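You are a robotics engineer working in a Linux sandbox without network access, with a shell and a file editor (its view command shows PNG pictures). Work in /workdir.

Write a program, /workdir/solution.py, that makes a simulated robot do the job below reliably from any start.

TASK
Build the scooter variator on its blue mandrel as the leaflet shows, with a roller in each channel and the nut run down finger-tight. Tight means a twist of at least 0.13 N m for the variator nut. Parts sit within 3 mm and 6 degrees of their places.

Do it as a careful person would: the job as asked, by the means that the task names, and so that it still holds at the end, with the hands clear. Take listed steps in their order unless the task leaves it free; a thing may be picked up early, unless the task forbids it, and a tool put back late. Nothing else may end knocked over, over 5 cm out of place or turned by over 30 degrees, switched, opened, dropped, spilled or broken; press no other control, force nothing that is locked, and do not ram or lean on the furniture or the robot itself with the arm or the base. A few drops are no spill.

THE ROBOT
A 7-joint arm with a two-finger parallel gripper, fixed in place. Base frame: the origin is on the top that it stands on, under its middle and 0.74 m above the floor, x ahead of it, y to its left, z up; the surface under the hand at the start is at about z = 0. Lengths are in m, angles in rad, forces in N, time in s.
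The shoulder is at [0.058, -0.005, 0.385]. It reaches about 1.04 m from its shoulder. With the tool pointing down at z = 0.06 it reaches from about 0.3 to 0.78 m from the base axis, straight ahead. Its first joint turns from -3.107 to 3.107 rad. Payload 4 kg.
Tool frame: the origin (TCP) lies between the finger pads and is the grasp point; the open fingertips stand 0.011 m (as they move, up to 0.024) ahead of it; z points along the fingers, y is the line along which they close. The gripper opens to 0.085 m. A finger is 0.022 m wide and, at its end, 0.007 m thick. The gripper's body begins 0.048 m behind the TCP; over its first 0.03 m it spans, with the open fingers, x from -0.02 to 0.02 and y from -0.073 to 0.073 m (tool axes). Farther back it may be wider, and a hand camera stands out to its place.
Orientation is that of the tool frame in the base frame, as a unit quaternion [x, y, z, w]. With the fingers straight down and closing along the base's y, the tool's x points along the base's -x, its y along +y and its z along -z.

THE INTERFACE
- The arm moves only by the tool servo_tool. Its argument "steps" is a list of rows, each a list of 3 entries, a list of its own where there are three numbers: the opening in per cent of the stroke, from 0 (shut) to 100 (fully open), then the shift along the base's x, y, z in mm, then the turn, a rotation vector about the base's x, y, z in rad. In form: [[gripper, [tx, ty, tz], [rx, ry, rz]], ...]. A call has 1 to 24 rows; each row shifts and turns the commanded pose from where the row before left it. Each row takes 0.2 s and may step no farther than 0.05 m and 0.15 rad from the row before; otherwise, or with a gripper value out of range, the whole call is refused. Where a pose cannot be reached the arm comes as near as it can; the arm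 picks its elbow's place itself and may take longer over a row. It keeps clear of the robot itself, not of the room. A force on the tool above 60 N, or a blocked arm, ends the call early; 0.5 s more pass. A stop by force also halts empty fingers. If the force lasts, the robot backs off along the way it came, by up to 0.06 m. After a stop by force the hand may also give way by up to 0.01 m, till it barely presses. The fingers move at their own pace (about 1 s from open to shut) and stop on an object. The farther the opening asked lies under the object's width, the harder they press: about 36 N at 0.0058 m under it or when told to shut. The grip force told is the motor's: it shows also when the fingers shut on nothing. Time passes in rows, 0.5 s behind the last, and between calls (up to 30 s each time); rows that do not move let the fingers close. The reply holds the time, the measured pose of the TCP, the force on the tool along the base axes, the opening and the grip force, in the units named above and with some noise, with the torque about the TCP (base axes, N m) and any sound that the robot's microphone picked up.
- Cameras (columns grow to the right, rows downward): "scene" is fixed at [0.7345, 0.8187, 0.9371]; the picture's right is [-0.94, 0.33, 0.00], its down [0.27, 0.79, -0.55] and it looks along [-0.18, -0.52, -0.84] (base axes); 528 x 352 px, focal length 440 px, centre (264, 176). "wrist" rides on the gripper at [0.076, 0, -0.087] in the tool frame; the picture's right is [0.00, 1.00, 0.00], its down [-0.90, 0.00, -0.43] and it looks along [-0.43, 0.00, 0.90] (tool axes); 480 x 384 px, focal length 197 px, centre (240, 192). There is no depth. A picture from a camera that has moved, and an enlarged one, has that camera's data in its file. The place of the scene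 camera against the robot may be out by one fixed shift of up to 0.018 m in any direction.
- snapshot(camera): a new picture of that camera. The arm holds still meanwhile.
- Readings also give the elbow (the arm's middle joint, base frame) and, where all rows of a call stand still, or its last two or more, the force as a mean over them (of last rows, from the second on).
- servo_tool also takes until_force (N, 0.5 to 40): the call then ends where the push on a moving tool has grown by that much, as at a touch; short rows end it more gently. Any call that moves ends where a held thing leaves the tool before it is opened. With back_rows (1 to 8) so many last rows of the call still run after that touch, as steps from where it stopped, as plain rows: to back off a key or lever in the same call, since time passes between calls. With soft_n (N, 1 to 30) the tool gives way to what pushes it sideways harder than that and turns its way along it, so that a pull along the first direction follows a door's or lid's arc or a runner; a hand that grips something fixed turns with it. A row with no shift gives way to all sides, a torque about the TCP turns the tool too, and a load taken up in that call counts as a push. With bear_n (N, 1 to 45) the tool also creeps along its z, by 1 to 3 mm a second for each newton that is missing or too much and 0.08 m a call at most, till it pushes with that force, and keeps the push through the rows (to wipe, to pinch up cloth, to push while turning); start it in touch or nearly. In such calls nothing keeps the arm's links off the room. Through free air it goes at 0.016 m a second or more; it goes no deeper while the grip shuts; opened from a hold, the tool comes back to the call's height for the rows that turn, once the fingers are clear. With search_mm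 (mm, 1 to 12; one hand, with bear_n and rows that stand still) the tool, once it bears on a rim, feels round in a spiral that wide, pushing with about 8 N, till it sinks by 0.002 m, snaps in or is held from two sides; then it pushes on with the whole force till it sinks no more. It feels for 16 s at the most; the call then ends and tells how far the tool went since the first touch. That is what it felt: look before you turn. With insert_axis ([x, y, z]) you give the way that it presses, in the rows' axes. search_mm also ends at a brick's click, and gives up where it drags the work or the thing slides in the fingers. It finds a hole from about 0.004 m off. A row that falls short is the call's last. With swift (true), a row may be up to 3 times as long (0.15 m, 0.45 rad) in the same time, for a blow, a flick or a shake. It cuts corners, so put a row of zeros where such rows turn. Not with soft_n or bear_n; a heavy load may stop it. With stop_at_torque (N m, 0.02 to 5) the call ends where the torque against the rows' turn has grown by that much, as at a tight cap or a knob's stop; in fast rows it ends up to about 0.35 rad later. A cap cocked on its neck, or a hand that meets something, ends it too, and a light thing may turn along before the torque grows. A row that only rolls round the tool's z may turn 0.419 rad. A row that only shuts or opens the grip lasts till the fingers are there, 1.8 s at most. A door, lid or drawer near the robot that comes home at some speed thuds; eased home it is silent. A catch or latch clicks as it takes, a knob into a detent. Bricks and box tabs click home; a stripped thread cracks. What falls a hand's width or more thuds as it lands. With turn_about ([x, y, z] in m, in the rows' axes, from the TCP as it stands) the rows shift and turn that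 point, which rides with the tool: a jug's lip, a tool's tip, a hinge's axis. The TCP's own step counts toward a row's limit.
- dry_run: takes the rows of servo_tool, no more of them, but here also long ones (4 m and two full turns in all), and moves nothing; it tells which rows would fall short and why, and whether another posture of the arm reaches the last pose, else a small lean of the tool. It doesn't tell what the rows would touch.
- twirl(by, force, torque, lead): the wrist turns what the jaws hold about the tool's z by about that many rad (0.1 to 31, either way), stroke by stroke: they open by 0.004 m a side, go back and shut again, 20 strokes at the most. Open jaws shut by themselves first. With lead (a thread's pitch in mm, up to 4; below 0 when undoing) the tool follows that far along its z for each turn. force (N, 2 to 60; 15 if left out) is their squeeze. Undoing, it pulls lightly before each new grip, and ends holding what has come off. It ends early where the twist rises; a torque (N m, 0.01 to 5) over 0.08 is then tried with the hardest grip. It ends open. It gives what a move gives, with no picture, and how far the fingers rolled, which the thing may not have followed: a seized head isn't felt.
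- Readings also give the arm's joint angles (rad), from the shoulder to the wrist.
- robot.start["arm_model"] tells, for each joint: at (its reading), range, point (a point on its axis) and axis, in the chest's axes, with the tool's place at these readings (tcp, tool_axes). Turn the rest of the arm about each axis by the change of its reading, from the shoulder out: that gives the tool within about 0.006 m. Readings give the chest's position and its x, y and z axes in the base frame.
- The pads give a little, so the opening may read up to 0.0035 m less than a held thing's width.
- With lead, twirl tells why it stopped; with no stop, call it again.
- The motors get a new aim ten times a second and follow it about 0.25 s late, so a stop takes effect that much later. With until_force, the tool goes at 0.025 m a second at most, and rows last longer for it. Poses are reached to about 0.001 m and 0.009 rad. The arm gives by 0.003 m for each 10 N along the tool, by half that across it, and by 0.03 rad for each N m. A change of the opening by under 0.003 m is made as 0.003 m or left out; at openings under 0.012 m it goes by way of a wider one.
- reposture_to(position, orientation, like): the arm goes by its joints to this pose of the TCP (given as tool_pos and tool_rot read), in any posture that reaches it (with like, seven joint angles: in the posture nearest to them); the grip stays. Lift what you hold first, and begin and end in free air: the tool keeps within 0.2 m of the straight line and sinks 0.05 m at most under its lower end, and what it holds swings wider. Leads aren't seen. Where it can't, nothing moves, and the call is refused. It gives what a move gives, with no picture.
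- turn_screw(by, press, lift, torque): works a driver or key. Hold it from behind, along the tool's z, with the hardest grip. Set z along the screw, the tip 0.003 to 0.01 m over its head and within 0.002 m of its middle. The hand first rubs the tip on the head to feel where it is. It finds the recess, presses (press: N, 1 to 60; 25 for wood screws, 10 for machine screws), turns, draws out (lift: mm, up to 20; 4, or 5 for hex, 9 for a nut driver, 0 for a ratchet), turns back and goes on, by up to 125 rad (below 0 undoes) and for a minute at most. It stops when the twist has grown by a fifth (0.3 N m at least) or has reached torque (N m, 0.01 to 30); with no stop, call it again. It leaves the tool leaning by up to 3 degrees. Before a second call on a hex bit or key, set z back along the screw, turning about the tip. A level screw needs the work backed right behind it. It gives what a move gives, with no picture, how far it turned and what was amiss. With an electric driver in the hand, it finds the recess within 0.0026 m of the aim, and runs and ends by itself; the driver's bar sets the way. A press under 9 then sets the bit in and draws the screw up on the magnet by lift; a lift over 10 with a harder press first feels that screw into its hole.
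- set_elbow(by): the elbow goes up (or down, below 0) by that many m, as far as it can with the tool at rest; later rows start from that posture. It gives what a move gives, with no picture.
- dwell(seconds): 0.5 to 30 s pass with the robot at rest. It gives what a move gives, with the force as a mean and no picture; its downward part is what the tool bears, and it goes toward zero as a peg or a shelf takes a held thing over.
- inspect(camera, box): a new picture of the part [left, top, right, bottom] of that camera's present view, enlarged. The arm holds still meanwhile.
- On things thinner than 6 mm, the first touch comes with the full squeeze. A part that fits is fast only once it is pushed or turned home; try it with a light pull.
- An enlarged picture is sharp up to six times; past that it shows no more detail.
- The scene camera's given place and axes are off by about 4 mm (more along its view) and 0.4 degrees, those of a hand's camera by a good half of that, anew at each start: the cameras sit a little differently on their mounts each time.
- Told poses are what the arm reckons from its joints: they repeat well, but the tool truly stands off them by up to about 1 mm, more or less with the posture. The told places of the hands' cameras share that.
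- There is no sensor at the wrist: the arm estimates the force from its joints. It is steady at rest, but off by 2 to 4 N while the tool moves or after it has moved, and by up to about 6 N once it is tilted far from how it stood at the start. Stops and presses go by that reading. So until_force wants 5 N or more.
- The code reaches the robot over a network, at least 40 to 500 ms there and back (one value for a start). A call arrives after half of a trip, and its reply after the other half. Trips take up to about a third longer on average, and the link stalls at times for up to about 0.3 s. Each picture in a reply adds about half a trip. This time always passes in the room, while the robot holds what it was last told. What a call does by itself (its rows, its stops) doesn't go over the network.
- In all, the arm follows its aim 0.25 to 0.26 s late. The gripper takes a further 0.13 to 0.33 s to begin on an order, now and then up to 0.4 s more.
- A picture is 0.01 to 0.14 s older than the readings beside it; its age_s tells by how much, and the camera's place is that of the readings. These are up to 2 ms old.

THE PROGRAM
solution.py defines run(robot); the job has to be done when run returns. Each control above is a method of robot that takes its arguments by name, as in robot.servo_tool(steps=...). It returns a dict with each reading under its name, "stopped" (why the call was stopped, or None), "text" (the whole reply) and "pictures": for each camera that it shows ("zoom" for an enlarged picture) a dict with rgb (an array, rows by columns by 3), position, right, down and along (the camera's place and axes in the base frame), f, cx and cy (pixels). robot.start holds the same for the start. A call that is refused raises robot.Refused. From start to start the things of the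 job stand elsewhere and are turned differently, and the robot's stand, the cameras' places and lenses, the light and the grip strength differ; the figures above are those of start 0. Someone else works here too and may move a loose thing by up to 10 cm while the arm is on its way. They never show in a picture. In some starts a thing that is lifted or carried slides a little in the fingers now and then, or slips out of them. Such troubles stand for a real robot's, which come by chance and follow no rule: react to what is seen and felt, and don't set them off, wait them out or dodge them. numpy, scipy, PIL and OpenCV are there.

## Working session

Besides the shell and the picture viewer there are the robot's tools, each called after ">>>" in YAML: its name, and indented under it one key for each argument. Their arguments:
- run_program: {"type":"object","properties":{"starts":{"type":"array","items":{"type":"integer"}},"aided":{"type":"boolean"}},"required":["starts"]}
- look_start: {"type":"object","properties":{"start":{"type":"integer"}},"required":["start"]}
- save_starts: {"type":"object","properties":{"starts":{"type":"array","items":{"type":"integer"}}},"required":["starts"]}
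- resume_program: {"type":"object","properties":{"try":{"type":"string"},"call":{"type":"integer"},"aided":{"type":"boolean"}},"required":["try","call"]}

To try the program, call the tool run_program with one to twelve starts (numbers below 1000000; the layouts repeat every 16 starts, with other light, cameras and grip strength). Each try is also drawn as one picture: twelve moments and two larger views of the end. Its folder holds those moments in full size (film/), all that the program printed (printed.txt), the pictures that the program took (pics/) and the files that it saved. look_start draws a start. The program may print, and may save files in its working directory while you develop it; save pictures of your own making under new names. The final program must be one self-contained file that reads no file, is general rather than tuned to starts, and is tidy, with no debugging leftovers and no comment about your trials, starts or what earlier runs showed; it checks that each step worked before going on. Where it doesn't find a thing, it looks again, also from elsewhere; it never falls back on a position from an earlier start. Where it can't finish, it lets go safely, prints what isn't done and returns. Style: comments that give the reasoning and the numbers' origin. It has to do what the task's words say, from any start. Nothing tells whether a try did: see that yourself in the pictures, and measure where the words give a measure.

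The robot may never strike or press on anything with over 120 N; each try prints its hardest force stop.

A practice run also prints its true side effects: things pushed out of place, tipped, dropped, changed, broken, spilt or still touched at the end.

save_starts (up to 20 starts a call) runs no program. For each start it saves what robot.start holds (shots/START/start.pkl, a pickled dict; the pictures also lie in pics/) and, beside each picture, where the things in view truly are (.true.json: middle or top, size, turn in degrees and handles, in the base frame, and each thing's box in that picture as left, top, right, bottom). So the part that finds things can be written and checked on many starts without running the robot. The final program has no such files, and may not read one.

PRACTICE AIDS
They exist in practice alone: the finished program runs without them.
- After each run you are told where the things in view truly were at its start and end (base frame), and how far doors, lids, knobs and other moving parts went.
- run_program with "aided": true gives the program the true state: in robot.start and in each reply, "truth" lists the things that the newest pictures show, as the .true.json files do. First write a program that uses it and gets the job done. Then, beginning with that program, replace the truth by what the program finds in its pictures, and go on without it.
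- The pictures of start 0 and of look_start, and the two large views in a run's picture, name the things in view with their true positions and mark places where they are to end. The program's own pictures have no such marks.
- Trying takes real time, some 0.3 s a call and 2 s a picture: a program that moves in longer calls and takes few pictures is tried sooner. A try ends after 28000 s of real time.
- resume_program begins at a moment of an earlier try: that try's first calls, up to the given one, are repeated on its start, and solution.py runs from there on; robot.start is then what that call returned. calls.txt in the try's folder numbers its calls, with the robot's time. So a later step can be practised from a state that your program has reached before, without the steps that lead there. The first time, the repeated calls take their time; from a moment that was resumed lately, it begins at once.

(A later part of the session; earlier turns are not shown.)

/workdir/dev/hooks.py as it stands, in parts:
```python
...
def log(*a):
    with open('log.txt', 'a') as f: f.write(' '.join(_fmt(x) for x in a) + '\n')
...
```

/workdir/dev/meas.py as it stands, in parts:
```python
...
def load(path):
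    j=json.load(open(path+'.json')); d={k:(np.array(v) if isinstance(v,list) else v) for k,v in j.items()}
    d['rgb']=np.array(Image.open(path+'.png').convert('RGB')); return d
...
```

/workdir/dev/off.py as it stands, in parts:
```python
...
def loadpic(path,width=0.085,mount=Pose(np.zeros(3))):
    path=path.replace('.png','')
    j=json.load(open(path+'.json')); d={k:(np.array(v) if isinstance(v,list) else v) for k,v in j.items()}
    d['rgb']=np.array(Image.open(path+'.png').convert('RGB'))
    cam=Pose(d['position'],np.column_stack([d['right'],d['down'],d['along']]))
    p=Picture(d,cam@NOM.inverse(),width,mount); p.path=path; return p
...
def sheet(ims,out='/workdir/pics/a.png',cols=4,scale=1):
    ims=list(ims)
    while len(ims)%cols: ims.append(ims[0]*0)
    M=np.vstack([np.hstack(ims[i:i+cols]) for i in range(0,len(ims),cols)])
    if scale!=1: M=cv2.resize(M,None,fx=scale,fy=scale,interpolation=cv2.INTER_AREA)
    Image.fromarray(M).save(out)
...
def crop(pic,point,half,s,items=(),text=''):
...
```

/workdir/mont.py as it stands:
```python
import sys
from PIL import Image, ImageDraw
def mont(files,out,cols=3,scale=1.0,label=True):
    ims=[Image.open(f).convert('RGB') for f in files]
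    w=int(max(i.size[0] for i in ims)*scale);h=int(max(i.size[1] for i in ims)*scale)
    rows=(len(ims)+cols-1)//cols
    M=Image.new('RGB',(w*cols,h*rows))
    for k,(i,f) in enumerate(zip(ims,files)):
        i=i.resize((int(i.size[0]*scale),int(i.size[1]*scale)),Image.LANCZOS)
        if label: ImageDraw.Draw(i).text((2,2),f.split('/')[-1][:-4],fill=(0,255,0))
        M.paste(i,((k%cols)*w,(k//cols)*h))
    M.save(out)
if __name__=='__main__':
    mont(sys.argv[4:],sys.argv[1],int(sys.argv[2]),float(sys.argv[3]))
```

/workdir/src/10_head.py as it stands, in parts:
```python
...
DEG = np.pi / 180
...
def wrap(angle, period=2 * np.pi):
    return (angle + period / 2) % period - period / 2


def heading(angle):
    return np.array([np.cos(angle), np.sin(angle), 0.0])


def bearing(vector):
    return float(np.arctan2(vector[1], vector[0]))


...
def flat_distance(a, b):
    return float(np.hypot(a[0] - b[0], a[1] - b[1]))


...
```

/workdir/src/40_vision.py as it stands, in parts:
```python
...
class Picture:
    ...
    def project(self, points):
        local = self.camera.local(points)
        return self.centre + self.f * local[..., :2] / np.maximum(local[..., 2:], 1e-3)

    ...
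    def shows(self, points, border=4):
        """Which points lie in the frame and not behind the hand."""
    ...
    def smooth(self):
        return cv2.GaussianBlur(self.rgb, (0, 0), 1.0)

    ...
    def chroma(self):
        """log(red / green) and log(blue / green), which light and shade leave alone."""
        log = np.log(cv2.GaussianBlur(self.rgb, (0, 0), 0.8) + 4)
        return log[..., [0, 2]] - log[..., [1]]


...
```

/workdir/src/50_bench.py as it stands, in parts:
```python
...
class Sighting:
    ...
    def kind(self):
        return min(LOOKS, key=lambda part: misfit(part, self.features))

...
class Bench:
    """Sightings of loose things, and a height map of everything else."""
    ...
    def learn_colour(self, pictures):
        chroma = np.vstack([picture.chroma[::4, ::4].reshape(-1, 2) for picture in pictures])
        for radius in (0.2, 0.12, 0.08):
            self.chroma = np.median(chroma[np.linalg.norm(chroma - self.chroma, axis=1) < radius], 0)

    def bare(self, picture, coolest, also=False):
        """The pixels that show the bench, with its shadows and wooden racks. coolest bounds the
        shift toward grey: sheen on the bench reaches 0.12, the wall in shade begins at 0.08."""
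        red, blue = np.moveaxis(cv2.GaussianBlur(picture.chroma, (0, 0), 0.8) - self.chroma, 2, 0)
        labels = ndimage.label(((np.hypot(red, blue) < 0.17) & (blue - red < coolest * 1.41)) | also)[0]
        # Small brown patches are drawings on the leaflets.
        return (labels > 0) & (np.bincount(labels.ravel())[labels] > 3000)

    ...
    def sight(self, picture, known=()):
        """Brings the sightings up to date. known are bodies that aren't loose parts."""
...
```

View /workdir/pics/a.png

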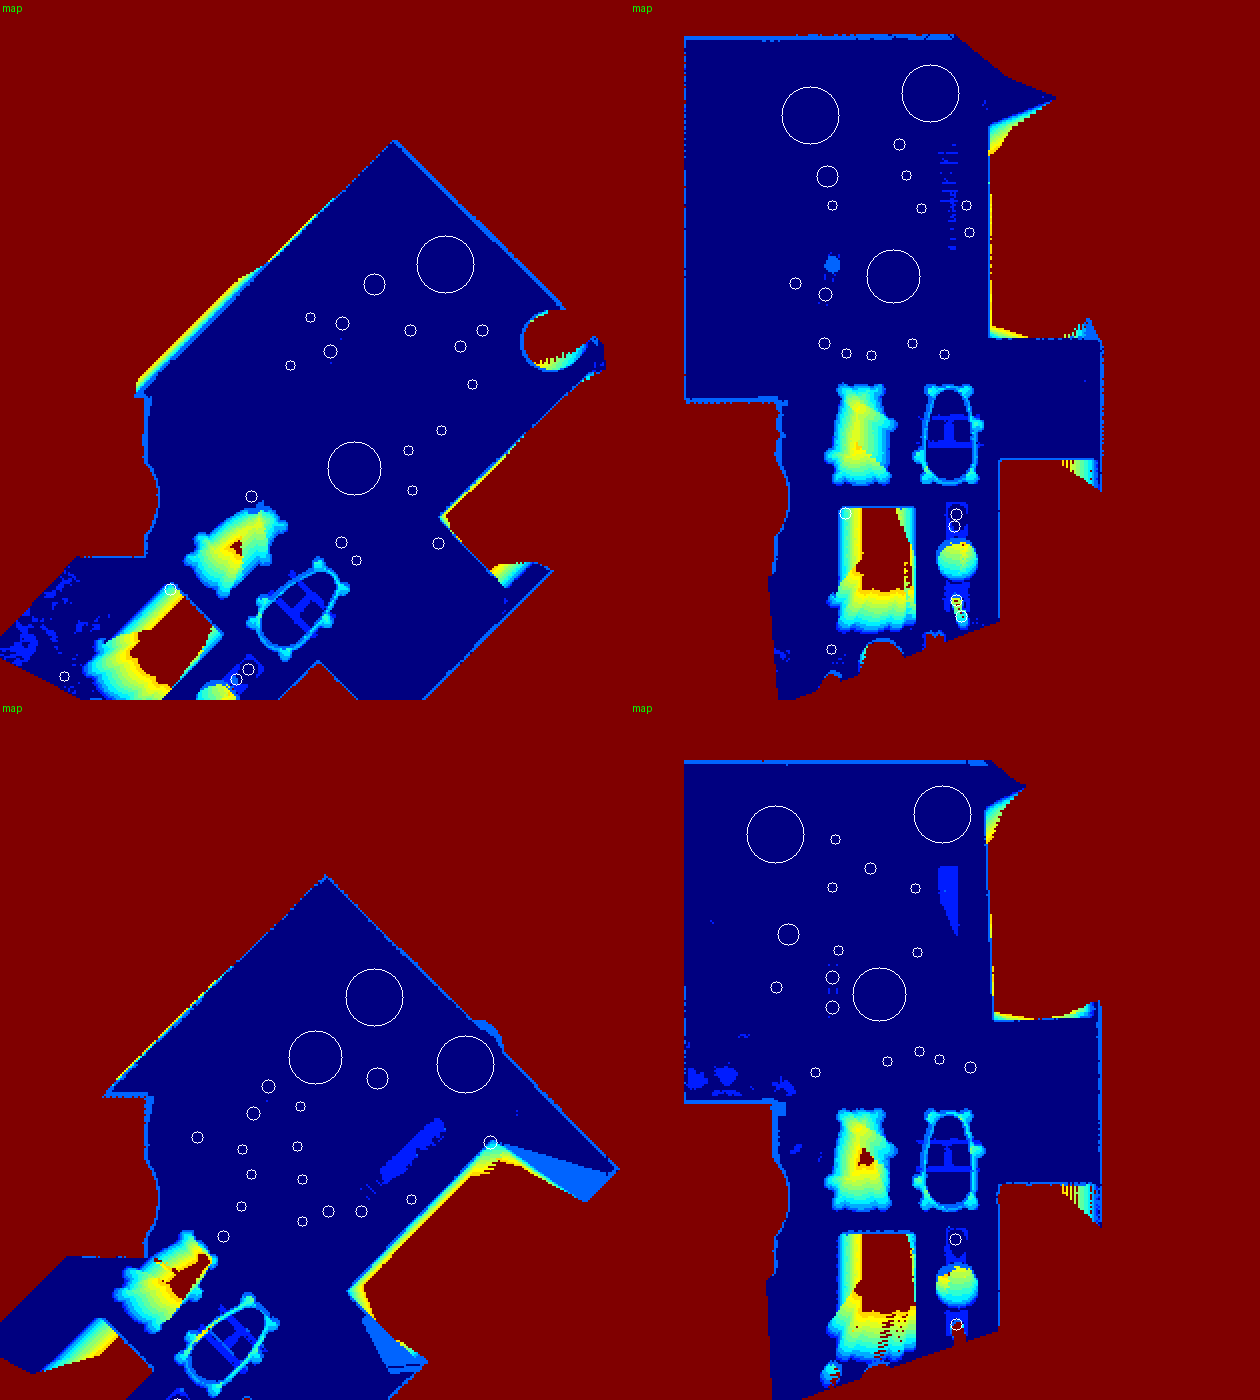

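```bash
cd /workdir && sed -n '/== sliding face 3/,$p' runs/018_start2/log.txt | grep -v '^  go' | cut -c1-200; python mont.py pics/a.png 3 1 runs/018_start2/d036*.jpg runs/018_start2/d03[789]*.jpg runs/018_start2/d04[01]*.jpg; grep -c closed runs/01[1-8]*/log.txt | tr '\n' ' '; grep -c "slipped out" runs/01[1-8]*/log.txt | tr '\n' ' '
```

```text
== sliding face 3 t 549
  d039_find_sliding 0 at [294.9 550.0 21.0] [('finned drive face', 0.0, nan)]
  REFUSED [1.6 -0.10 -0.10 1.9 -0.01 1.4 0.65] [2.0 0.14 0.0 1.7 -0.11 1.2 0.68]
  REFUSED [1.2 0.38 -0.04 1.4 -0.19 1.1 0.70] [1.5 0.38 0.0 1.4 -0.21 1.1 0.72]
  REFUSED [1.4 0.38 -0.18 1.4 -0.13 1.1 0.67] [1.8 0.38 0.0 1.4 -0.21 1.1 0.72]
  d040_find_sliding 0.488 at [297.0 552.9 21.0] [('finned drive face', 0.0, nan)]
  d041_find_sliding 0.133 at [444.2 658.8 21.1] [('finned drive face', np.float64(0.26), np.float64(-91.674))]
  REFUSED [1.6 -0.10 -0.05 1.9 -0.01 1.4 -0.62] [2.3 0.14 0.0 1.7 0.11 1.2 -0.68]
  REFUSED [2.9 -0.14 0.99 1.8 0.14 1.3 -0.79] [1.9 0.14 0.0 1.7 0.11 1.2 -0.68]
  REFUSED [1.4 0.38 -0.01 1.4 0.22 1.1 -0.72] [1.7 0.38 0.0 1.4 0.21 1.1 -0.72]
  d042_find_sliding 0.759 at [295.3 550.1 21.2] [('finned drive face', 0.0, nan)]
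SETBACK there is no room for the fingers at [305.4 546.6 220.7]
== sliding face 4 t 764
  d043_find_sliding 0.797 at [295.0 550.0 21.2] [('finned drive face', 0.0, nan)]
SETBACK there is no room for the fingers at [306.3 545.8 220.2]
== sliding face 5 t 779
  d044_find_sliding 0.133 at [444.2 658.6 21.0] [('finned drive face', np.float64(0.28), np.float64(-77.082))]
  d045_find_sliding 0 at [295.7 550.1 21.0] [('finned drive face', 0.0, nan)]
  REFUSED [1.6 -0.10 -0.10 1.9 -0.01 1.4 0.66] [2.0 0.14 0.0 1.7 -0.11 1.2 0.68]
  REFUSED [1.2 0.38 -0.04 1.4 -0.19 1.1 0.70] [1.5 0.38 0.0 1.4 -0.21 1.1 0.72]
  REFUSED [1.4 0.38 -0.18 1.4 -0.12 1.1 0.65] [1.8 0.38 0.0 1.4 -0.21 1.1 0.72]
  d046_find_sliding 0.124 at [444.4 661.2 21.2] [('finned drive face', np.float64(0.22), np.float64(-141.143))]
  d047_find_sliding 0.766 at [294.7 549.3 21.3] [('finned drive face', 0.0, nan)]
SETBACK there is no room for the fingers at [300.7 560.0 220.1]
runs/011_start1/log.txt:23 runs/011_start2/log.txt:10 runs/016_start1/log.txt:4 runs/016_start3/log.txt:6 runs/017_start3/log.txt:1 runs/018_start0/log.txt:4 runs/018_start1/log.txt:20 runs/018_start11/log.txt:21 runs/018_start15/log.txt:12 runs/018_start2/log.txt:8 runs/018_start4/log.txt:2 runs/018_start6/log.txt:19 runs/018_start7/log.txt:15 runs/011_start1/log.txt:0 runs/011_start2/log.txt:0 runs/016_start1/log.txt:0 runs/016_start3/log.txt:0 runs/017_start3/log.txt:0 runs/018_start0/log.txt:0 runs/018_start1/log.txt:0 runs/018_start11/log.txt:0 runs/018_start15/log.txt:1 runs/018_start2/log.txt:4 runs/018_start4/log.txt:0 runs/018_start6/log.txt:0 runs/018_start7/log.txt:0 
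```

View /workdir/pics/a.png

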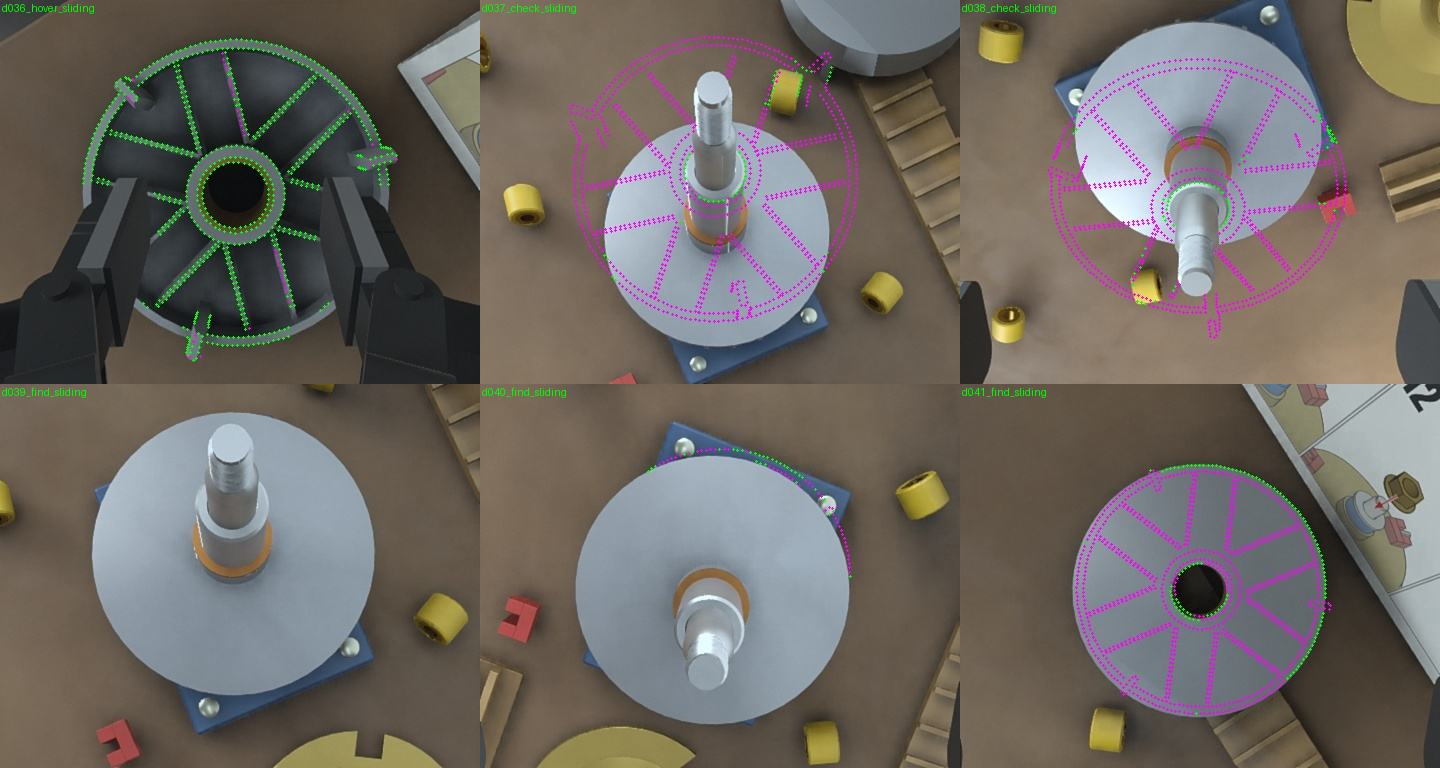

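```bash
cd /workdir && echo "--- 011_2"; grep -E "^==|closed|hand_|SETBACK|left the" runs/011_start2/log.txt | cut -c1-170; echo "--- 018_2"; grep -E "^==|closed|hand_|SETBACK" runs/018_start2/log.txt | cut -c1-170 | head -14;  echo "--- 018_15"; grep -E "^==|closed|hand_|SETBACK|left the|grip cost|aside" runs/018_start15/log.txt | cut -c1-170
```

```text
--- 011_2
== starter dog 0 t 99.9
SETBACK it isn't where it was
== starter dog 1 t 121
  closed 44.1 for 45.4 38.8
  d016_hand_starter 0.836 at [296.1 548.3 163.7] [0.47 -0.69 0.21] [0.17 0.65 0.12]
== finned drive face 0 t 163
  closed 29.3 for 30.2 39.8
  d020_hand_finned 0.975 at [295.8 549.9 174.7] [0.54 -0.69 0.11] [-0.04 0.18 0.08]
== copper shim 0 t 209
  closed 29.6 for 30.2 39.1
  d025_hand_copper 0.954 at [296.4 549.1 160.7] [0.83 -0.72 0.01] [-0.00 0.18 -0.31]
== drive boss 0 t 246
  closed 23.8 for 24 39.7
  d029_hand_drive 0.909 at [296.0 548.5 176.1] [0.67 -0.71 0.02] [0.12 -0.10 -0.69]
== sliding face 0 t 284
  closed 35.9 for 36.2 40
  d033_hand_sliding 0.929 at [295.6 549.0 180.1] [0.94 -0.67 0.17] [-0.06 -0.12 -0.17]
== roller 0 t 332
  closed 14.8 for 15 40
  d037_hand_roller 0.912 at [296.2 580.1 111.6] [0.69 -0.68 0.37] [0.04 -0.07 -0.39]
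== roller 0 t 375
  closed 14.8 for 15 39.8
  d041_hand_roller 0.965 at [297.0 520.4 112.5] [2.4 -0.28 0.23] [-1.5 -0.03 -1.6]
== roller 0 t 413
  closed 14.8 for 15 39.5
  d045_hand_roller 1 at [322.8 564.7 113.5] [0.84 -0.69 -0.13] [-0.22 0.10 -0.22]
== roller 0 t 458
  closed 14.8 for 15 39.8
  d049_hand_roller 1 at [268.1 534.0 112.1] [0.06 -0.83 0.48] [0.49 0.03 -0.14]
== roller 0 t 495
  closed 14.8 for 15 40
SETBACK the arm fell short of its aim
--- 018_2
== starter dog 0 t 125
  closed 44.1 for 45.4 38.8
  d014_hand_starter 0.804 at [295.7 549.9 164.3] [0.99 -0.69 -0.24] [0.05 1.0 0.24]
== finned drive face 0 t 182
  closed 28.9 for 30.2 39.8
  d018_hand_finned 0.979 at [296.2 549.7 174.6] [0.91 -0.69 -0.02] [-0.03 0.13 -0.47]
== copper shim 0 t 246
  closed 29.6 for 30.2 39.9
  d023_hand_copper 0.921 at [296.1 548.2 160.2] [0.43 -0.71 0.14] [-0.14 -0.27 -0.44]
== drive boss 0 t 295
  closed 24.2 for 24 39
SETBACK it slipped out at [280.1 659.3 87.1]
== drive boss 1 t 326
  closed 23.8 for 24 39.8
--- 018_15
== starter dog 0 t 118
  grip cost 0.542 yaw/tilt 8.33 0 open 0.0574 turn None r 0.55
  closed 44 for 45.4 37.3
  d014_hand_starter 0.895 at [491.0 145.3 163.7] [0.31 0.36 0.08] [0.11 0.28 0.11]
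== finned drive face 0 t 175
  grip cost 0.242 yaw/tilt -38.1 5 open 0.0422 turn None r 0.632
  closed 30 for 30.2 38.1
  d018_hand_finned 0.969 at [491.3 145.3 174.5] [0.06 0.37 -0.14] [-0.04 -0.02 0.23]
== copper shim 0 t 249
  grip cost 0.579 yaw/tilt 14 0 open 0.0422 turn None r 0.356
  closed 29.6 for 30.2 37.9
  d023_hand_copper 0.961 at [491.6 146.8 160.0] [-0.02 0.36 0.04] [-0.03 -0.20 -1.00]
== drive boss 0 t 305
  grip cost 0.000539 yaw/tilt -6.71 0 open 0.036 turn None r 0.396
  closed 23.6 for 24 37.6
  d027_hand_drive 0.951 at [490.9 145.5 175.4] [0.09 0.36 0.22] [0.00 0.02 -0.33]
== sliding face 0 t 357
  grip cost 0.0623 yaw/tilt -59.8 0 open 0.0482 turn None r 0.722
  closed 34.8 for 36.2 38
  d031_hand_sliding 0.953 at [490.5 144.8 174.0] [-0.14 0.37 5.6] [0.06 -0.68 0.17]
== roller 0 t 423
  grip cost 0.007 yaw/tilt -12.2 0 open 0.027 turn None r 0.346
  closed 15.2 for 15 37.7
  d035_hand_roller 0.659 at [514.2 166.9 112.3] [0.13 1.3 2.5] [-5.0 -0.09 -2.9]
== roller 0 t 504
  grip cost 0.154 yaw/tilt -61 -10 open 0.027 turn None r 0.249
  closed 14.8 for 15 37.7
  go t 551 miss [-119.3 -65.1 2.8] 21.8 j [0.15 0.39 0.01 2.0 -0.12 0.80 -0.64] z 0.23 the held thing left the tool; the commanded pose is now the measured one
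SETBACK it slipped out at [401.7 74.5 232.8]
== roller 1 t 555
  grip cost 4.41 yaw/tilt 128 -10 open 0.032 turn 0 r 0.559
  closed 20 for 20 37.6
  aside [0.36 0.40 0.01] -10 0
  grip cost 0.084 yaw/tilt -90.5 0 open 0.027 turn None r 0.5
  closed 14.8 for 15 37.2
  d045_hand_roller 0.979 at [520.6 139.6 114.3] [0.28 0.30 0.14] [0.33 1.2 0.11]
== roller 0 t 663
  grip cost 0.0104 yaw/tilt 33.6 45 open 0.032 turn -1.57 r 0.449
  closed 20 for 20 37.5
  aside [0.40 0.40 0.01] -45 -1.57
  grip cost 0.00864 yaw/tilt -0.773 0 open 0.027 turn None r 0.53
  closed 15.2 for 15 37.5
  d053_hand_roller 0.915 at [470.5 124.8 115.3] [-0.11 0.28 0.51] [0.85 -0.07 0.87]
== roller 0 t 784
  grip cost 1.04 yaw/tilt -101 30 open 0.032 turn -1.57 r 0.384
  closed 20 for 20 37.1
```

```bash
cd /workdir && for s in 1 6 7 11; do echo "--- $s"; grep -E "hand_|SETBACK|aside|reached|lower stopped" runs/018_start$s/log.txt | sed -e 's/ at \[[^]]*\]//' -e 's/stopped in row.*miss/STOP/' | cut -c1-110 | grep -A12 -E "hand_slide|SETBACK" | head -48; done
```

```text
--- 1
  d079_hand_slide 0.796 [-0.19 0.03 0.21] [-0.02 0.48 -0.13]
  reached -1.83 over seat; planned -1.39e-14
  d087_hand_slide 0.82 [-0.51 -0.01 0.16] [-0.51 0.30 -0.16]
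  reached -1.75 over seat; planned 1.39e-14
  d095_hand_slide 0.822 [0.02 0.01 2.6] [0.22 -0.00 -0.12]
  reached -1.17 over seat; planned 0
  d103_hand_spacer 0.911 [0.25 0.01 0.35] [0.04 -0.27 -2.6]
  reached -0.308 over seat; planned 0
  d110_hand_washer 0.854 [0.58 0.07 -0.18] [0.05 -0.01 0.25]
  reached 0.183 over seat; planned 0
  d116_hand_nut 0.783 [0.24 -0.03 0.38] [0.34 0.60 0.54]
  lower STOP [0.59 0.11 7.2] [1.4, -2.5, 1.6]
  reached 7.19 over seat; planned 9
--- 6
  d078_hand_slide 0.85 [0.06 -0.67 0.26] [0.78 1.4 0.48]
  reached -1.39 over seat; planned -2.78e-14
  d086_hand_slide 0.786 [-1.5 -0.60 2.1] [-0.51 -1.9 -0.65]
  lower STOP [1.2 -0.11 13.9] [0.9, 3.0, 3.3]
  reached 11.9 over seat; planned 0
  d089_hand_slide 0.803 [0.09 0.06 -0.23] [-0.46 -0.14 -0.29]
  lower STOP [1.7 -0.10 14.1] [2.1, 2.8, 3.8]
  reached 12.1 over seat; planned -1.39e-14
  d092_hand_slide 0.831 [-0.22 0.14 0.06] [-0.93 -0.04 0.53]
  lower STOP [1.3 -0.64 13.4] [0.1, -0.8, 4.1]
  reached 11.4 over seat; planned -2.78e-14
  d095_hand_slide 0.844 [1.3 0.18 -2.4] [-1.7 1.5 -0.32]
  reached -1.09 over seat; planned 0
  d103_hand_slide 0.847 [-0.38 -0.62 0.44] [-1.3 0.95 -0.34]
  reached -1.24 over seat; planned 0
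  d111_hand_spacer 0.892 [0.08 -0.57 0.03] [-0.65 -0.01 -1.2]
  reached 0.146 over seat; planned 1.39e-14
  d118_hand_washer 0.977 [-0.18 -0.54 0.19] [-0.04 -0.51 -0.03]
  lower STOP [0.65 -0.04 1.9] [0.2, 0.5, 1.4]
  reached -0.138 over seat; planned 0
  d124_hand_nut 0.873 [0.33 -0.59 -0.13] [-0.13 -0.35 7.4]
  lower STOP [-0.25 0.04 7.0] [0.5, 2.7, 2.2]
  reached 6.96 over seat; planned 9
--- 7
SETBACK the arm fell short of its aim
  aside [0.54 0.16 0.01] -15 0
  lower STOP [-0.74 0.10 3.4] [-0.6, -0.3, 1.3]
  d063_hand_roller 0.997 [-0.41 -0.72 -0.07] [0.08 -0.26 0.08]
  reached 6.41 over seat; planned 6.66
  d069_hand_roller 0.914 [0.19 -0.31 -0.33] [-0.43 -0.00 -0.46]
  reached 6.64 over seat; planned 6.41
  d075_hand_ramp 0.797 [0.78 -0.36 -0.32] [0.24 -0.16 0.08]
  reached 0.537 over seat; planned -1.39e-14
SETBACK there is no room for the fingers
  d081_hand_slide 0.812 [-0.92 -0.40 -0.18] [0.35 0.35 0.66]
  reached -1.57 over seat; planned 0
  d089_hand_slide 0.927 [1.2 -0.46 -2.8] [0.69 -0.53 0.56]
  reached 5.57 over seat; planned 6
SETBACK there is no room for the fingers
SETBACK there is no room for the fingers
SETBACK there is no room for the fingers
SETBACK there is no room for the fingers
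SETBACK there is no room for the fingers
SETBACK there is no room for the fingers
--- 11
SETBACK the arm fell short of its aim
  aside [0.48 0.41 0.01] 30 0
  d032_hand_sliding 0.907 [0.49 -0.02 0.10] [0.04 0.16 -0.14]
  reached 0.14 over seat; planned 0
  d036_hand_roller 0.925 [0.65 -0.06 0.03] [-0.28 1.6 -0.18]
  reached 6.76 over seat; planned 6.59
  aside [0.39 0.37 0.01] 0 0
  lower STOP [-0.47 -0.15 2.9] [0.6, 0.2, 1.9]
  d044_hand_roller 1 [0.77 0.52 -0.08] [0.18 0.24 -0.15]
  reached 6.05 over seat; planned 5.92
  aside [0.39 0.37 0.01] -5 0
  lower STOP [0.99 -0.00 2.8] [0.0, 1.3, 2.5]
  d052_hand_roller 0.686 [0.91 -0.95 -0.68] [-0.71 1.3 -0.44]
--
SETBACK it isn't where it was
  d079_hand_ramp 0.849 [0.28 0.00 -0.18] [0.04 -0.04 -0.11]
  reached -0.107 over seat; planned -1.39e-14
  d084_hand_slide 0.788 [0.00 -0.00 -0.11] [-0.40 0.85 -0.50]
  reached -1.18 over seat; planned -2.78e-14
  d092_hand_slide 0.769 [-0.29 -0.04 -0.06] [-0.72 0.52 -0.36]
  reached -1.1 over seat; planned -1.39e-14
  d100_hand_slide 0.799 [0.20 -0.09 -0.11] [-0.53 0.16 -0.09]
  reached -1.61 over seat; planned 0
  d108_hand_spacer 0.922 [0.53 -0.02 -0.01] [0.10 -0.12 -0.90]
  reached -0.141 over seat; planned -1.39e-14
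  d115_hand_washer 0.933 [0.49 -0.01 0.32] [0.08 -0.20 0.15]
  reached 0.00701 over seat; planned 0
  d121_hand_nut 0.786 [0.25 -0.02 -0.17] [0.53 0.60 0.47]
  lower STOP [0.02 0.47 7.6] [-0.1, -0.2, 3.3]
  reached 7.6 over seat; planned 9
```

```bash
cd /workdir && for s in 7 11; do echo "--- $s"; grep -B7 -A3 "fell short" runs/018_start$s/log.txt | cut -c1-190; done; grep -c REFUSED runs/018_start*/log.txt | tr '\n' ' '; echo; grep -h -A1 REFUSED runs/018_start{1,6,7,11,15}/log.txt | cut -c1-150 | head -30; grep -B8 "isn't where" runs/018_start11/log.txt | cut -c1-190; grep -E "closed|slipped|left the" -B1 runs/018_start15/log.txt | sed -n '/14.8/,/SETBACK/p' | head -8 | cut -c1-150
```

```text
--- 7
  go t 583 miss [0.20 0.50 -0.50] 0.293 j [1.2 0.71 -0.05 1.4 0.04 1.0 1.4] z 0.23 
  go t 584 miss [0.40 0.20 0.56] 0.529 j [1.3 0.84 -0.03 1.5 0.04 0.79 1.4] z 0.137 
  d059_hand_roller 0.758 at [220.3 516.7 116.0] [-0.03 2.9 0.05] [-0.52 -0.01 -0.74]
  d060_turn_sliding 0.805 at [246.0 499.5 88.8] 0.32 [0.15 -0.32 67.2]
  go t 586 miss [-0.61 -0.34 -0.86] 0.275 j [1.2 0.85 -0.04 1.5 0.04 0.78 1.4] z 0.13 
  lower  miss [-0.81 1.2 5.9] [-2.3, -1.9, 8.7]
  go t 588 miss [-0.81 1.2 5.9] 0.229 j [1.2 0.86 -0.04 1.5 0.04 0.77 1.4] z 0.116 
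SETBACK the arm fell short of its aim at [216.6 511.9 121.5]
  go t 589 miss [0.70 -0.90 -4.8] 0.279 j [1.2 0.76 -0.05 1.5 0.05 0.90 1.4] z 0.192 
  aside [0.54 0.16 0.01] -15 0
  go t 590 miss [0.10 -0.40 -0.70] 0.115 j [1.2 0.70 -0.04 1.4 0.04 1.0 1.4] z 0.23 
--- 11
  d029_hover_sliding 0.926 at [882.3 275.8 21.2] [-0.28 0.10 0.27]
  go t 362 miss [2.2 0.50 2.5] 0.407 j [0.41 1.5 0.07 0.39 0.22 0.83 -0.58] z 0.079 
  lower  miss [-1.1 -0.50 -2.4] [1.2, -0.1, 0.3]
  go t 364 miss [-1.1 -0.50 -2.4] 0.382 j [0.41 1.5 0.07 0.38 0.21 0.80 -0.58] z 0.049 
  closed 35.9 for 36.2 34.6
  go t 369 miss [0.50 0.60 0.70] 0.162 j [0.41 1.4 0.07 0.42 0.21 0.84 -0.56] z 0.0926 
  go t 370 miss [-1.9 -0.99 -6.6] 0.525 j [0.41 1.2 0.05 0.45 0.20 1.0 -0.51] z 0.23 
SETBACK the arm fell short of its aim at [863.7 272.2 223.4]
  aside [0.48 0.41 0.01] 30 0
  go t 373 miss [1.7 0.90 5.3] 0.428 j [0.41 1.2 0.05 0.42 0.20 1.0 -0.51] z 0.23 
  go t 378 miss [0.40 0.20 1.1] 0.257 j [0.75 0.57 -0.03 1.9 0.07 0.18 -0.05] z 0.23 
runs/018_start0/log.txt:4 runs/018_start1/log.txt:0 runs/018_start11/log.txt:0 runs/018_start15/log.txt:1 runs/018_start2/log.txt:14 runs/018_start4/log.txt:9 runs/018_start6/log.txt:0 runs/018_start7/log.txt:23 
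  REFUSED [1.7 -0.12 -0.06 1.9 -0.01 1.4 0.02] [2.0 0.10 0.0 1.7 -0.0 1.1 0.0]
  go t 20.7 miss [84.0 -81.5 9.5] 11.3 j [2.6 -0.11 0.71 1.9 0.08 1.3 -0.09] z 0.421 
  REFUSED [2.6 -0.11 0.71 1.9 0.08 1.3 -0.09] [1.6 0.10 0.0 1.7 -0.0 1.1 0.0]
  go t 24 miss [-50.2 -75.3 12.2] 9.37 j [3.0 -0.13 1.1 1.8 0.16 1.3 -0.18] z 0.421 
--
  REFUSED [1.2 0.33 -0.03 1.5 0.01 1.0 -0.01] [1.5 0.32 0.0 1.5 -0.0 1.0 0.0]
  go t 42.8 miss [-1.3 -0.81 -0.97] 0.207 j [1.4 0.33 -0.17 1.5 0.08 1.0 -0.06] z 0.414 
  REFUSED [1.4 0.33 -0.17 1.5 0.08 1.0 -0.06] [1.8 0.32 0.0 1.5 -0.0 1.0 0.0]
  go t 45.5 miss [-0.86 -1.00 0.33] 0.426 j [1.4 0.40 -0.68 1.5 0.34 1.0 -0.27] z 0.414 
--
  REFUSED [1.2 0.64 -0.01 1.5 0.01 0.96 -0.74] [1.8 0.59 0.0 2.1 1.3 0.80 -2.5]
  go t 542 miss [-0.17 -1.2 -0.10] 0.226 j [1.8 0.60 -0.11 2.1 1.4 0.85 -2.5] z 0.23 
--
  REFUSED [1.2 -0.10 -0.06 1.9 -0.01 1.4 0.65] [2.0 0.14 0.0 1.7 -0.11 1.2 0.68]
  go t 1094 miss [-1.1 -1.1 0.58] 0.33 j [1.1 0.38 -1.3 1.6 0.33 1.2 0.25] z 0.421 
  REFUSED [1.1 0.38 -1.3 1.6 0.33 1.2 0.25] [1.6 0.14 0.0 1.7 -0.11 1.2 0.68]
  go t 1101 miss [-0.89 -0.01 -0.52] 0.52 j [0.70 0.35 -1.2 1.6 0.27 1.2 0.31] z 0.421 
--
  REFUSED [1.2 0.38 -0.04 1.4 -0.19 1.1 0.70] [1.5 0.38 0.0 1.4 -0.21 1.1 0.72]
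  go t 1118 miss [-1.3 0.22 -0.47] 0.203 j [1.4 0.39 -0.18 1.4 -0.12 1.1 0.65] z 0.414 
  REFUSED [1.4 0.39 -0.18 1.4 -0.12 1.1 0.65] [1.8 0.38 0.0 1.4 -0.21 1.1 0.72]
  go t 1121 miss [-0.33 -1.1 0.43] 0.439 j [1.5 0.43 -0.57 1.4 0.09 1.1 0.48] z 0.414 
--
  REFUSED [1.2 -0.10 -0.03 1.9 -0.00 1.4 0.64] [1.8 -0.10 0.0 1.9 -0.0 1.4 0.64]
  go t 1210 miss [1.6 -0.30 0.80] 0.752 j [1.4 -0.10 -0.32 1.9 -0.03 1.4 0.69] z 0.433 
  REFUSED [1.4 -0.10 -0.32 1.9 -0.03 1.4 0.69] [2.0 0.14 0.0 1.7 -0.11 1.2 0.68]
  go t 1215 miss [109.6 -68.2 11.6] 11.3 j [3.0 -0.15 1.0 1.8 0.10 1.3 0.51] z 0.421 
  REFUSED [3.0 -0.15 1.0 1.8 0.10 1.3 0.51] [1.6 0.14 0.0 1.7 -0.11 1.2 0.68]
  go t 1217 miss [-26.9 -99.0 4.9] 12.3 j [2.8 -0.08 1.1 1.8 -0.02 1.3 0.67] z 0.421 
--
  go t 931 miss [0.15 0.70 0.50] 0.169 j [0.15 0.22 -0.00 2.4 0.0 0.30 0.0] z 0.23 
  go t 932 miss [-0.05 -0.40 -0.09] 0.168 j [0.15 0.26 -0.01 2.4 -0.00 0.24 0.01] z 0.216 
  d074_find_ramp 0.992 at [542.9 79.1 8.0] []
  grip cost 0.0011 yaw/tilt -6.55 0 open 0.0422 turn None r 0.489
  go t 942 miss [-0.50 -0.30 -0.30] 0 j [0.15 0.22 -0.01 2.4 -0.00 0.30 0.01] z 0.23 
  go t 945 miss [0.47 0.56 -0.50] 0.375 j [0.17 0.61 0.01 1.6 -0.01 0.91 -0.11] z 0.23 
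  go t 947 miss [-0.83 -0.44 0.67] 0.333 j [0.16 0.88 0.01 1.7 -0.01 0.56 -0.10] z 0.076 
  d075_hover_ramp 0.0429 at [542.4 73.6 8.0] [-0.54 -5.5 -0.00]
SETBACK it isn't where it was at [542.1 78.7 76.7]
  closed 14.8 for 15 37.7
--
  go t 549 miss [-0.10 0.40 0.40] 0 j [0.07 0.24 0.06 2.3 -0.22 0.73 -0.72] z 0.23 
  go t 551 miss [-119.3 -65.1 2.8] 21.8 j [0.15 0.39 0.01 2.0 -0.12 0.80 -0.64] z 0.23 the held thing left the tool; the commanded pose is now the mea
SETBACK it slipped out at [401.7 74.5 232.8]
  closed 14.8 for 15 37.2
--
  go t 692 miss [-0.23 0.74 -0.37] 0.335 j [-0.43 1.2 0.09 2.3 0.83 -1.0 0.26] z 0.0277 
```

```bash
cd /workdir && ls runs/018_start0/pics | head -30 | tr '\n' ' '; ls runs/018_start0/pics | wc -l; ls runs/018_start4/pics | wc -l; head -40 runs/018_start0/calls.txt | cut -c1-120; sed -n '/== copper/,$p' runs/018_start4/log.txt | grep -v '^  go' | cut -c1-200; for s in 0 1 2 4 6 7 11 15; do grep -E "^==" runs/018_start$s/log.txt | awk '{printf "%s ", $NF}'; echo; done
```

```text
000_scene.json 000_scene.png 000_wrist.json 000_wrist.png 003_zoom.json 003_zoom.png 006_zoom.json 006_zoom.png 010_zoom.json 010_zoom.png 014_zoom.json 014_zoom.png 017_zoom.json 017_zoom.png 021_zoom.json 021_zoom.png 024_zoom.json 024_zoom.png 028_zoom.json 028_zoom.png 031_zoom.json 031_zoom.png 035_zoom.json 035_zoom.png 038_zoom.json 038_zoom.png 042_zoom.json 042_zoom.png 045_zoom.json 045_zoom.png 248
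114
1 8.1 s reposture_to
2 8.4 s inspect
3 9.2 s dry_run
4 12.5 s reposture_to
5 12.8 s inspect
6 13.2 s dry_run
7 15.6 s reposture_to
8 15.9 s inspect
9 16.3 s dry_run
10 18.6 s reposture_to
11 18.9 s inspect
12 19.4 s dry_run
13 21.7 s reposture_to
14 22.0 s inspect
15 22.4 s dry_run
16 24.9 s reposture_to
17 25.1 s inspect
18 25.6 s dry_run
19 27.6 s reposture_to
20 27.8 s inspect
21 28.3 s dry_run
22 30.2 s reposture_to
23 30.5 s inspect
24 31.0 s dry_run
25 33.0 s reposture_to
26 33.3 s inspect
27 33.7 s dry_run
28 35.6 s reposture_to
29 35.9 s inspect
30 36.3 s dry_run
31 38.2 s reposture_to
32 38.5 s inspect
33 39.0 s dry_run
34 40.6 s reposture_to
35 40.9 s inspect
36 41.4 s dry_run
37 43.2 s reposture_to
38 43.5 s inspect
39 43.9 s dry_run
40 46.4 s reposture_to
== copper shim 0 t 200
  d018_find_copper 0.418 at [190.0 313.1 14.9] [('roller', np.float64(0.63), np.float64(69.569)), ('nut', np.float64(0.96), np.float64(227.252))]
  d019_find_copper 0.32 at [469.6 592.2 1.1] [('roller', np.float64(0.68), np.float64(83.472)), ('nut', np.float64(0.38), np.float64(1.489))]
  REFUSED [1.2 -0.10 0.01 1.9 0.00 1.4 0.64] [1.8 -0.10 0.0 1.9 -0.0 1.4 0.64]
  REFUSED [1.9 -0.11 0.07 1.9 0.01 1.4 0.64] [2.0 0.14 0.0 1.7 -0.11 1.2 0.68]
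  REFUSED [2.9 -0.14 0.99 1.8 0.10 1.3 0.49] [1.6 0.14 0.0 1.7 -0.11 1.2 0.68]
  REFUSED [1.2 0.38 -0.04 1.4 -0.19 1.1 0.70] [1.5 0.38 0.0 1.4 -0.21 1.1 0.72]
  REFUSED [1.4 0.38 -0.18 1.4 -0.13 1.1 0.65] [1.8 0.38 0.0 1.4 -0.21 1.1 0.72]
  d020_find_copper 0.984 at [202.9 467.4 14.8] []
  d021_rest_rest 0.883 at [201.9 463.4 7.0] 77
SETBACK there is no room for the fingers at [210.4 472.9 235.2]
== copper shim 1 t 273
  d022_find_copper 0.981 at [202.8 467.6 14.7] []
  d023_rest_rest 0.857 at [201.8 464.2 7.6] 77
SETBACK there is no room for the fingers at [197.9 475.9 235.3]
== copper shim 2 t 283
SETBACK there is no room to look at it at [197.9 476.0 235.3]
== copper shim 3 t 284
SETBACK there is no room to look at it at [197.9 476.0 235.3]
== copper shim 4 t 285
SETBACK there is no room to look at it at [197.9 476.0 235.3]
== copper shim 5 t 285
SETBACK there is no room to look at it at [197.9 476.0 235.3]
105 169 230 277 326 
125 185 255 310 366 430 516 571 628 745 807 935 1004 1128 1243 1362 1448 1519 
125 182 246 295 326 380 421 463 549 764 779 
95.1 143 200 273 283 284 285 285 
109 164 233 285 333 390 464 520 577 674 728 793 853 955 1079 1180 1254 1323 
96 138 194 231 269 320 390 435 490 543 605 648 699 754 812 882 957 1001 1041 1155 1272 1390 
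111 165 230 281 332 389 450 532 633 734 793 854 920 952 1018 1132 1229 1341 1416 1480 
118 175 249 305 357 423 504 555 663 784 
```

```bash
cd /workdir/dev && cat > t_miss.py <<'E'
from off import *
import re
def survey(run):
    P=[loadpic(f) for f in sorted(glob.glob(f'/workdir/runs/{run}/pics/*_zoom.png'))]
    return [p for p in P if abs(p.f-197*480/270)<25 and p.camera.p[2]>0.48]
if __name__=='__main__':
  ims=[]
  for run,pt,h in (('018_start0',np.array([.899,.315,.023]),70),('018_start4',np.array([.203,.468,.015]),25)):
    n=0
    for p in survey(run):
        if p.shows(pt).all() and n<8:
            n+=1; ims.append(crop(p,pt,h,150/h,[],os.path.basename(p.path)))
    while len(ims)%4: ims.append(ims[0]*0)
  sheet(ims,cols=4)
  # is the commanded pose kept between calls?
  A=[];B=[]
  for f in glob.glob('/workdir/runs/018*/log.txt'):
    L=[(np.array(m[1].split(),float),np.array(m[2].split(),float),float(m[3])) for m in re.finditer(r'go t \S+ miss \[(.*?)\] \S+ j \[(.*?)\] z (\S+) \n',open(f).read())]
    for a,b,c in zip(L,L[1:],L[2:]):
        if a[2]==b[2]==0.23 and abs(a[1]-b[1]).max()>0.1 and c[2]<0.229 and abs(b[0]).max()<2 and abs(c[0]).max()<2: A.append(b[0]);B.append(c[0])
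  A,B=np.array(A),np.array(B); print(len(A),(A*B).sum(0)/(A*A).sum(0),A.std(0),B.std(0))
E
python t_miss.py
```

```text
289 [-0.8909 -0.7612 -0.7117] [0.342  0.3367 0.397 ] [0.4849 0.4305 0.5083]
```

View /workdir/pics/a.png

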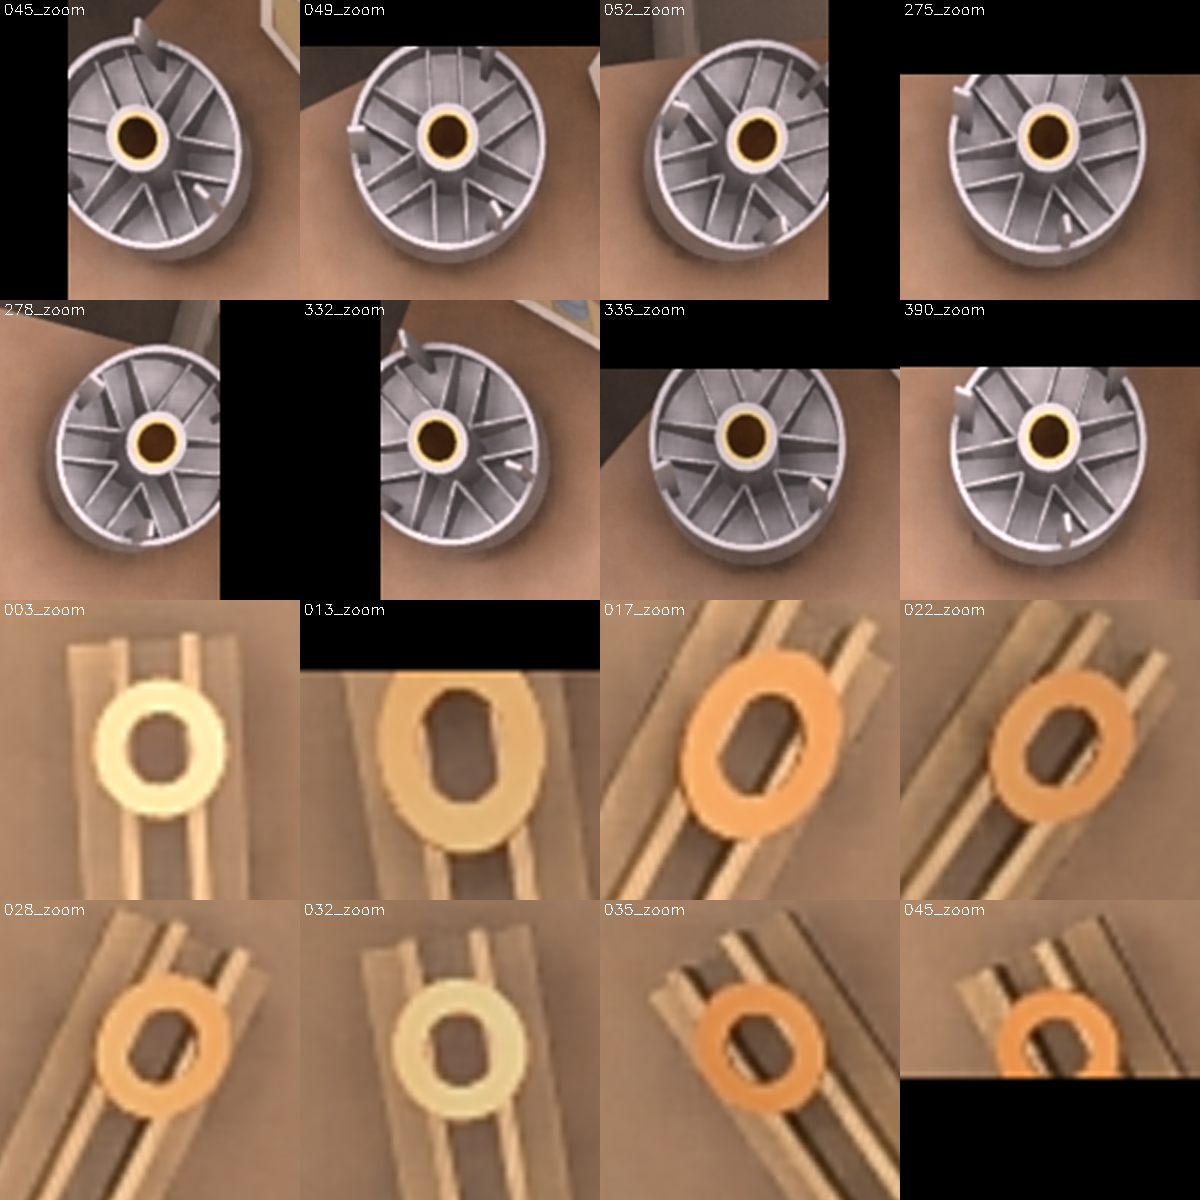

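```bash
cd /workdir/dev && cat > t_miss2.py <<'E'
from t_miss import *
P=[p for p in survey('018_start4') if int(os.path.basename(p.path)[:3])<60]
B=Bench(); B.learn_colour(P); print(B.chroma)
pt=np.array([.203,.468,.015])
for p in P:
    B.sight(p,[])
    ring=pt+np.array([0.0118*heading(a) for a in np.arange(12)*np.pi/6])
    if p.shows(ring).all():
        px=np.round(p.project(ring)).astype(int); c=np.median(p.chroma[px[:,1],px[:,0]],0)-B.chroma
        print(os.path.basename(p.path),'chroma',c,'max',np.median(p.smooth[px[:,1],px[:,0]].max(1)),'bare',B.bare(p,.12)[px[:,1],px[:,0]].mean(),[(s.kind.name,s.features.round(2),round(s.weight,1)) for s in B.sightings if flat_distance(s.p,pt)<0.02])
E
python t_miss2.py
```

```text
[ 0.2531 -0.2474]
003_zoom chroma [-0.1681 -0.0397] max 249.10507 bare 0.75 []
017_zoom chroma [ 0.1068 -0.2541] max 241.75009 bare 0.0 [('copper shim', array([14.39,  0.1 , -0.25,  0.26], dtype=float32), np.float64(6.1))]
022_zoom chroma [ 0.1175 -0.2599] max 211.90102 bare 0.0 [('copper shim', array([14.39,  0.11, -0.25,  0.26]), np.float64(12.5))]
028_zoom chroma [ 0.0491 -0.203 ] max 230.26245 bare 0.0 [('copper shim', array([14.39,  0.11, -0.25,  0.26]), np.float64(12.5))]
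032_zoom chroma [-0.1134 -0.0815] max 226.75993 bare 1.0 []
035_zoom chroma [ 0.1583 -0.2903] max 213.66393 bare 0.0 [('copper shim', array([14.68,  0.16, -0.3 ,  0.19], dtype=float32), np.float64(8.6))]
048_zoom chroma [ 0.163 -0.323] max 239.50784 bare 0.0 [('copper shim', array([15.21,  0.16, -0.3 ,  0.23]), np.float64(20.5))]
053_zoom chroma [-0.058  -0.1051] max 241.28891 bare 1.0 []
```

```bash
cd /workdir/dev && cat > t_yaw.py <<'E'
from off import *
for run in sys.argv[1:]:
    out=[]
    for f in sorted(glob.glob(f'/workdir/runs/{run}/d*_sliding.pkl')+glob.glob(f'/workdir/runs/{run}/d*_ramp.pkl')):
        if 'turn' in f or 'check' in f:
            d=pickle.load(open(f,'rb')); m=[o for o in d['others'] if o[0]=='mandrel'][0]
            y=wrap(bearing(d['fit'][2][:,0])-bearing(m[2][:,0])-np.pi/2,np.pi/3)/DEG
            out.append('%s%.1f'%('R' if 'ramp' in f else 's',y))
    print(run,' '.join(out))
E
python t_yaw.py 018_start1 018_start6 018_start11 018_start7
```

```text
018_start1 s-0.1 s-0.2 s-0.0 s-0.1 s-0.0 s-0.0 s-0.1 s-0.1 s-0.1 s-0.1 s-0.1 s-0.1 s-1.4 s-1.4 R-1.3 R-1.2 s-1.5 R-1.3 s-1.4 R-1.3 s-1.4 R0.3 s-1.9 R-2.3 s-1.8 R0.7 s-2.7 R-0.5 s-2.7 R-5.2 s-2.7 R-0.5 s-2.8
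018_start6 s-0.1 s-0.1 s-0.2 s-0.3 s-0.1 s-0.2 s-1.6 s-1.7 s-1.6 s-1.7 s-2.8 s-2.8 s-2.6 s-2.5 R-2.7 R-2.8 s-2.6 R-3.9 s-3.5 R-4.1 s-3.5 R-2.8 s-2.1 R1.4 s-2.8 R0.2 s0.9 R2.8 s0.5 R0.4 s0.5 R-2.2 s0.8 R-2.1 s0.8 R-3.1 s0.8 R-0.7 s0.8
018_start11 s-0.4 s-0.5 s-0.4 s-0.4 s-0.4 s-0.5 s-0.7 s-0.7 s-0.7 s-0.7 s-0.7 s-0.8 s-0.8 s-0.8 R-0.9 R-1.2 s-0.8 R-1.7 s-1.3 R-1.9 s-1.3 R-3.2 s-2.5 R-3.0 s-2.4 R-1.5 s-3.5 R-1.9 s-3.5 R-6.2 s-3.6 R-6.3 s-3.6
018_start7 s-0.1 s-0.2 s-0.0 s-0.3 s-0.0 s-0.1 s-0.1 s-0.1 s2.8 s3.1 s2.5 s2.2 s2.2 s2.4 s2.4 R2.6 R2.5 s2.3 R1.2 s1.9 R6.2 s1.8 R9.1 s5.8
```

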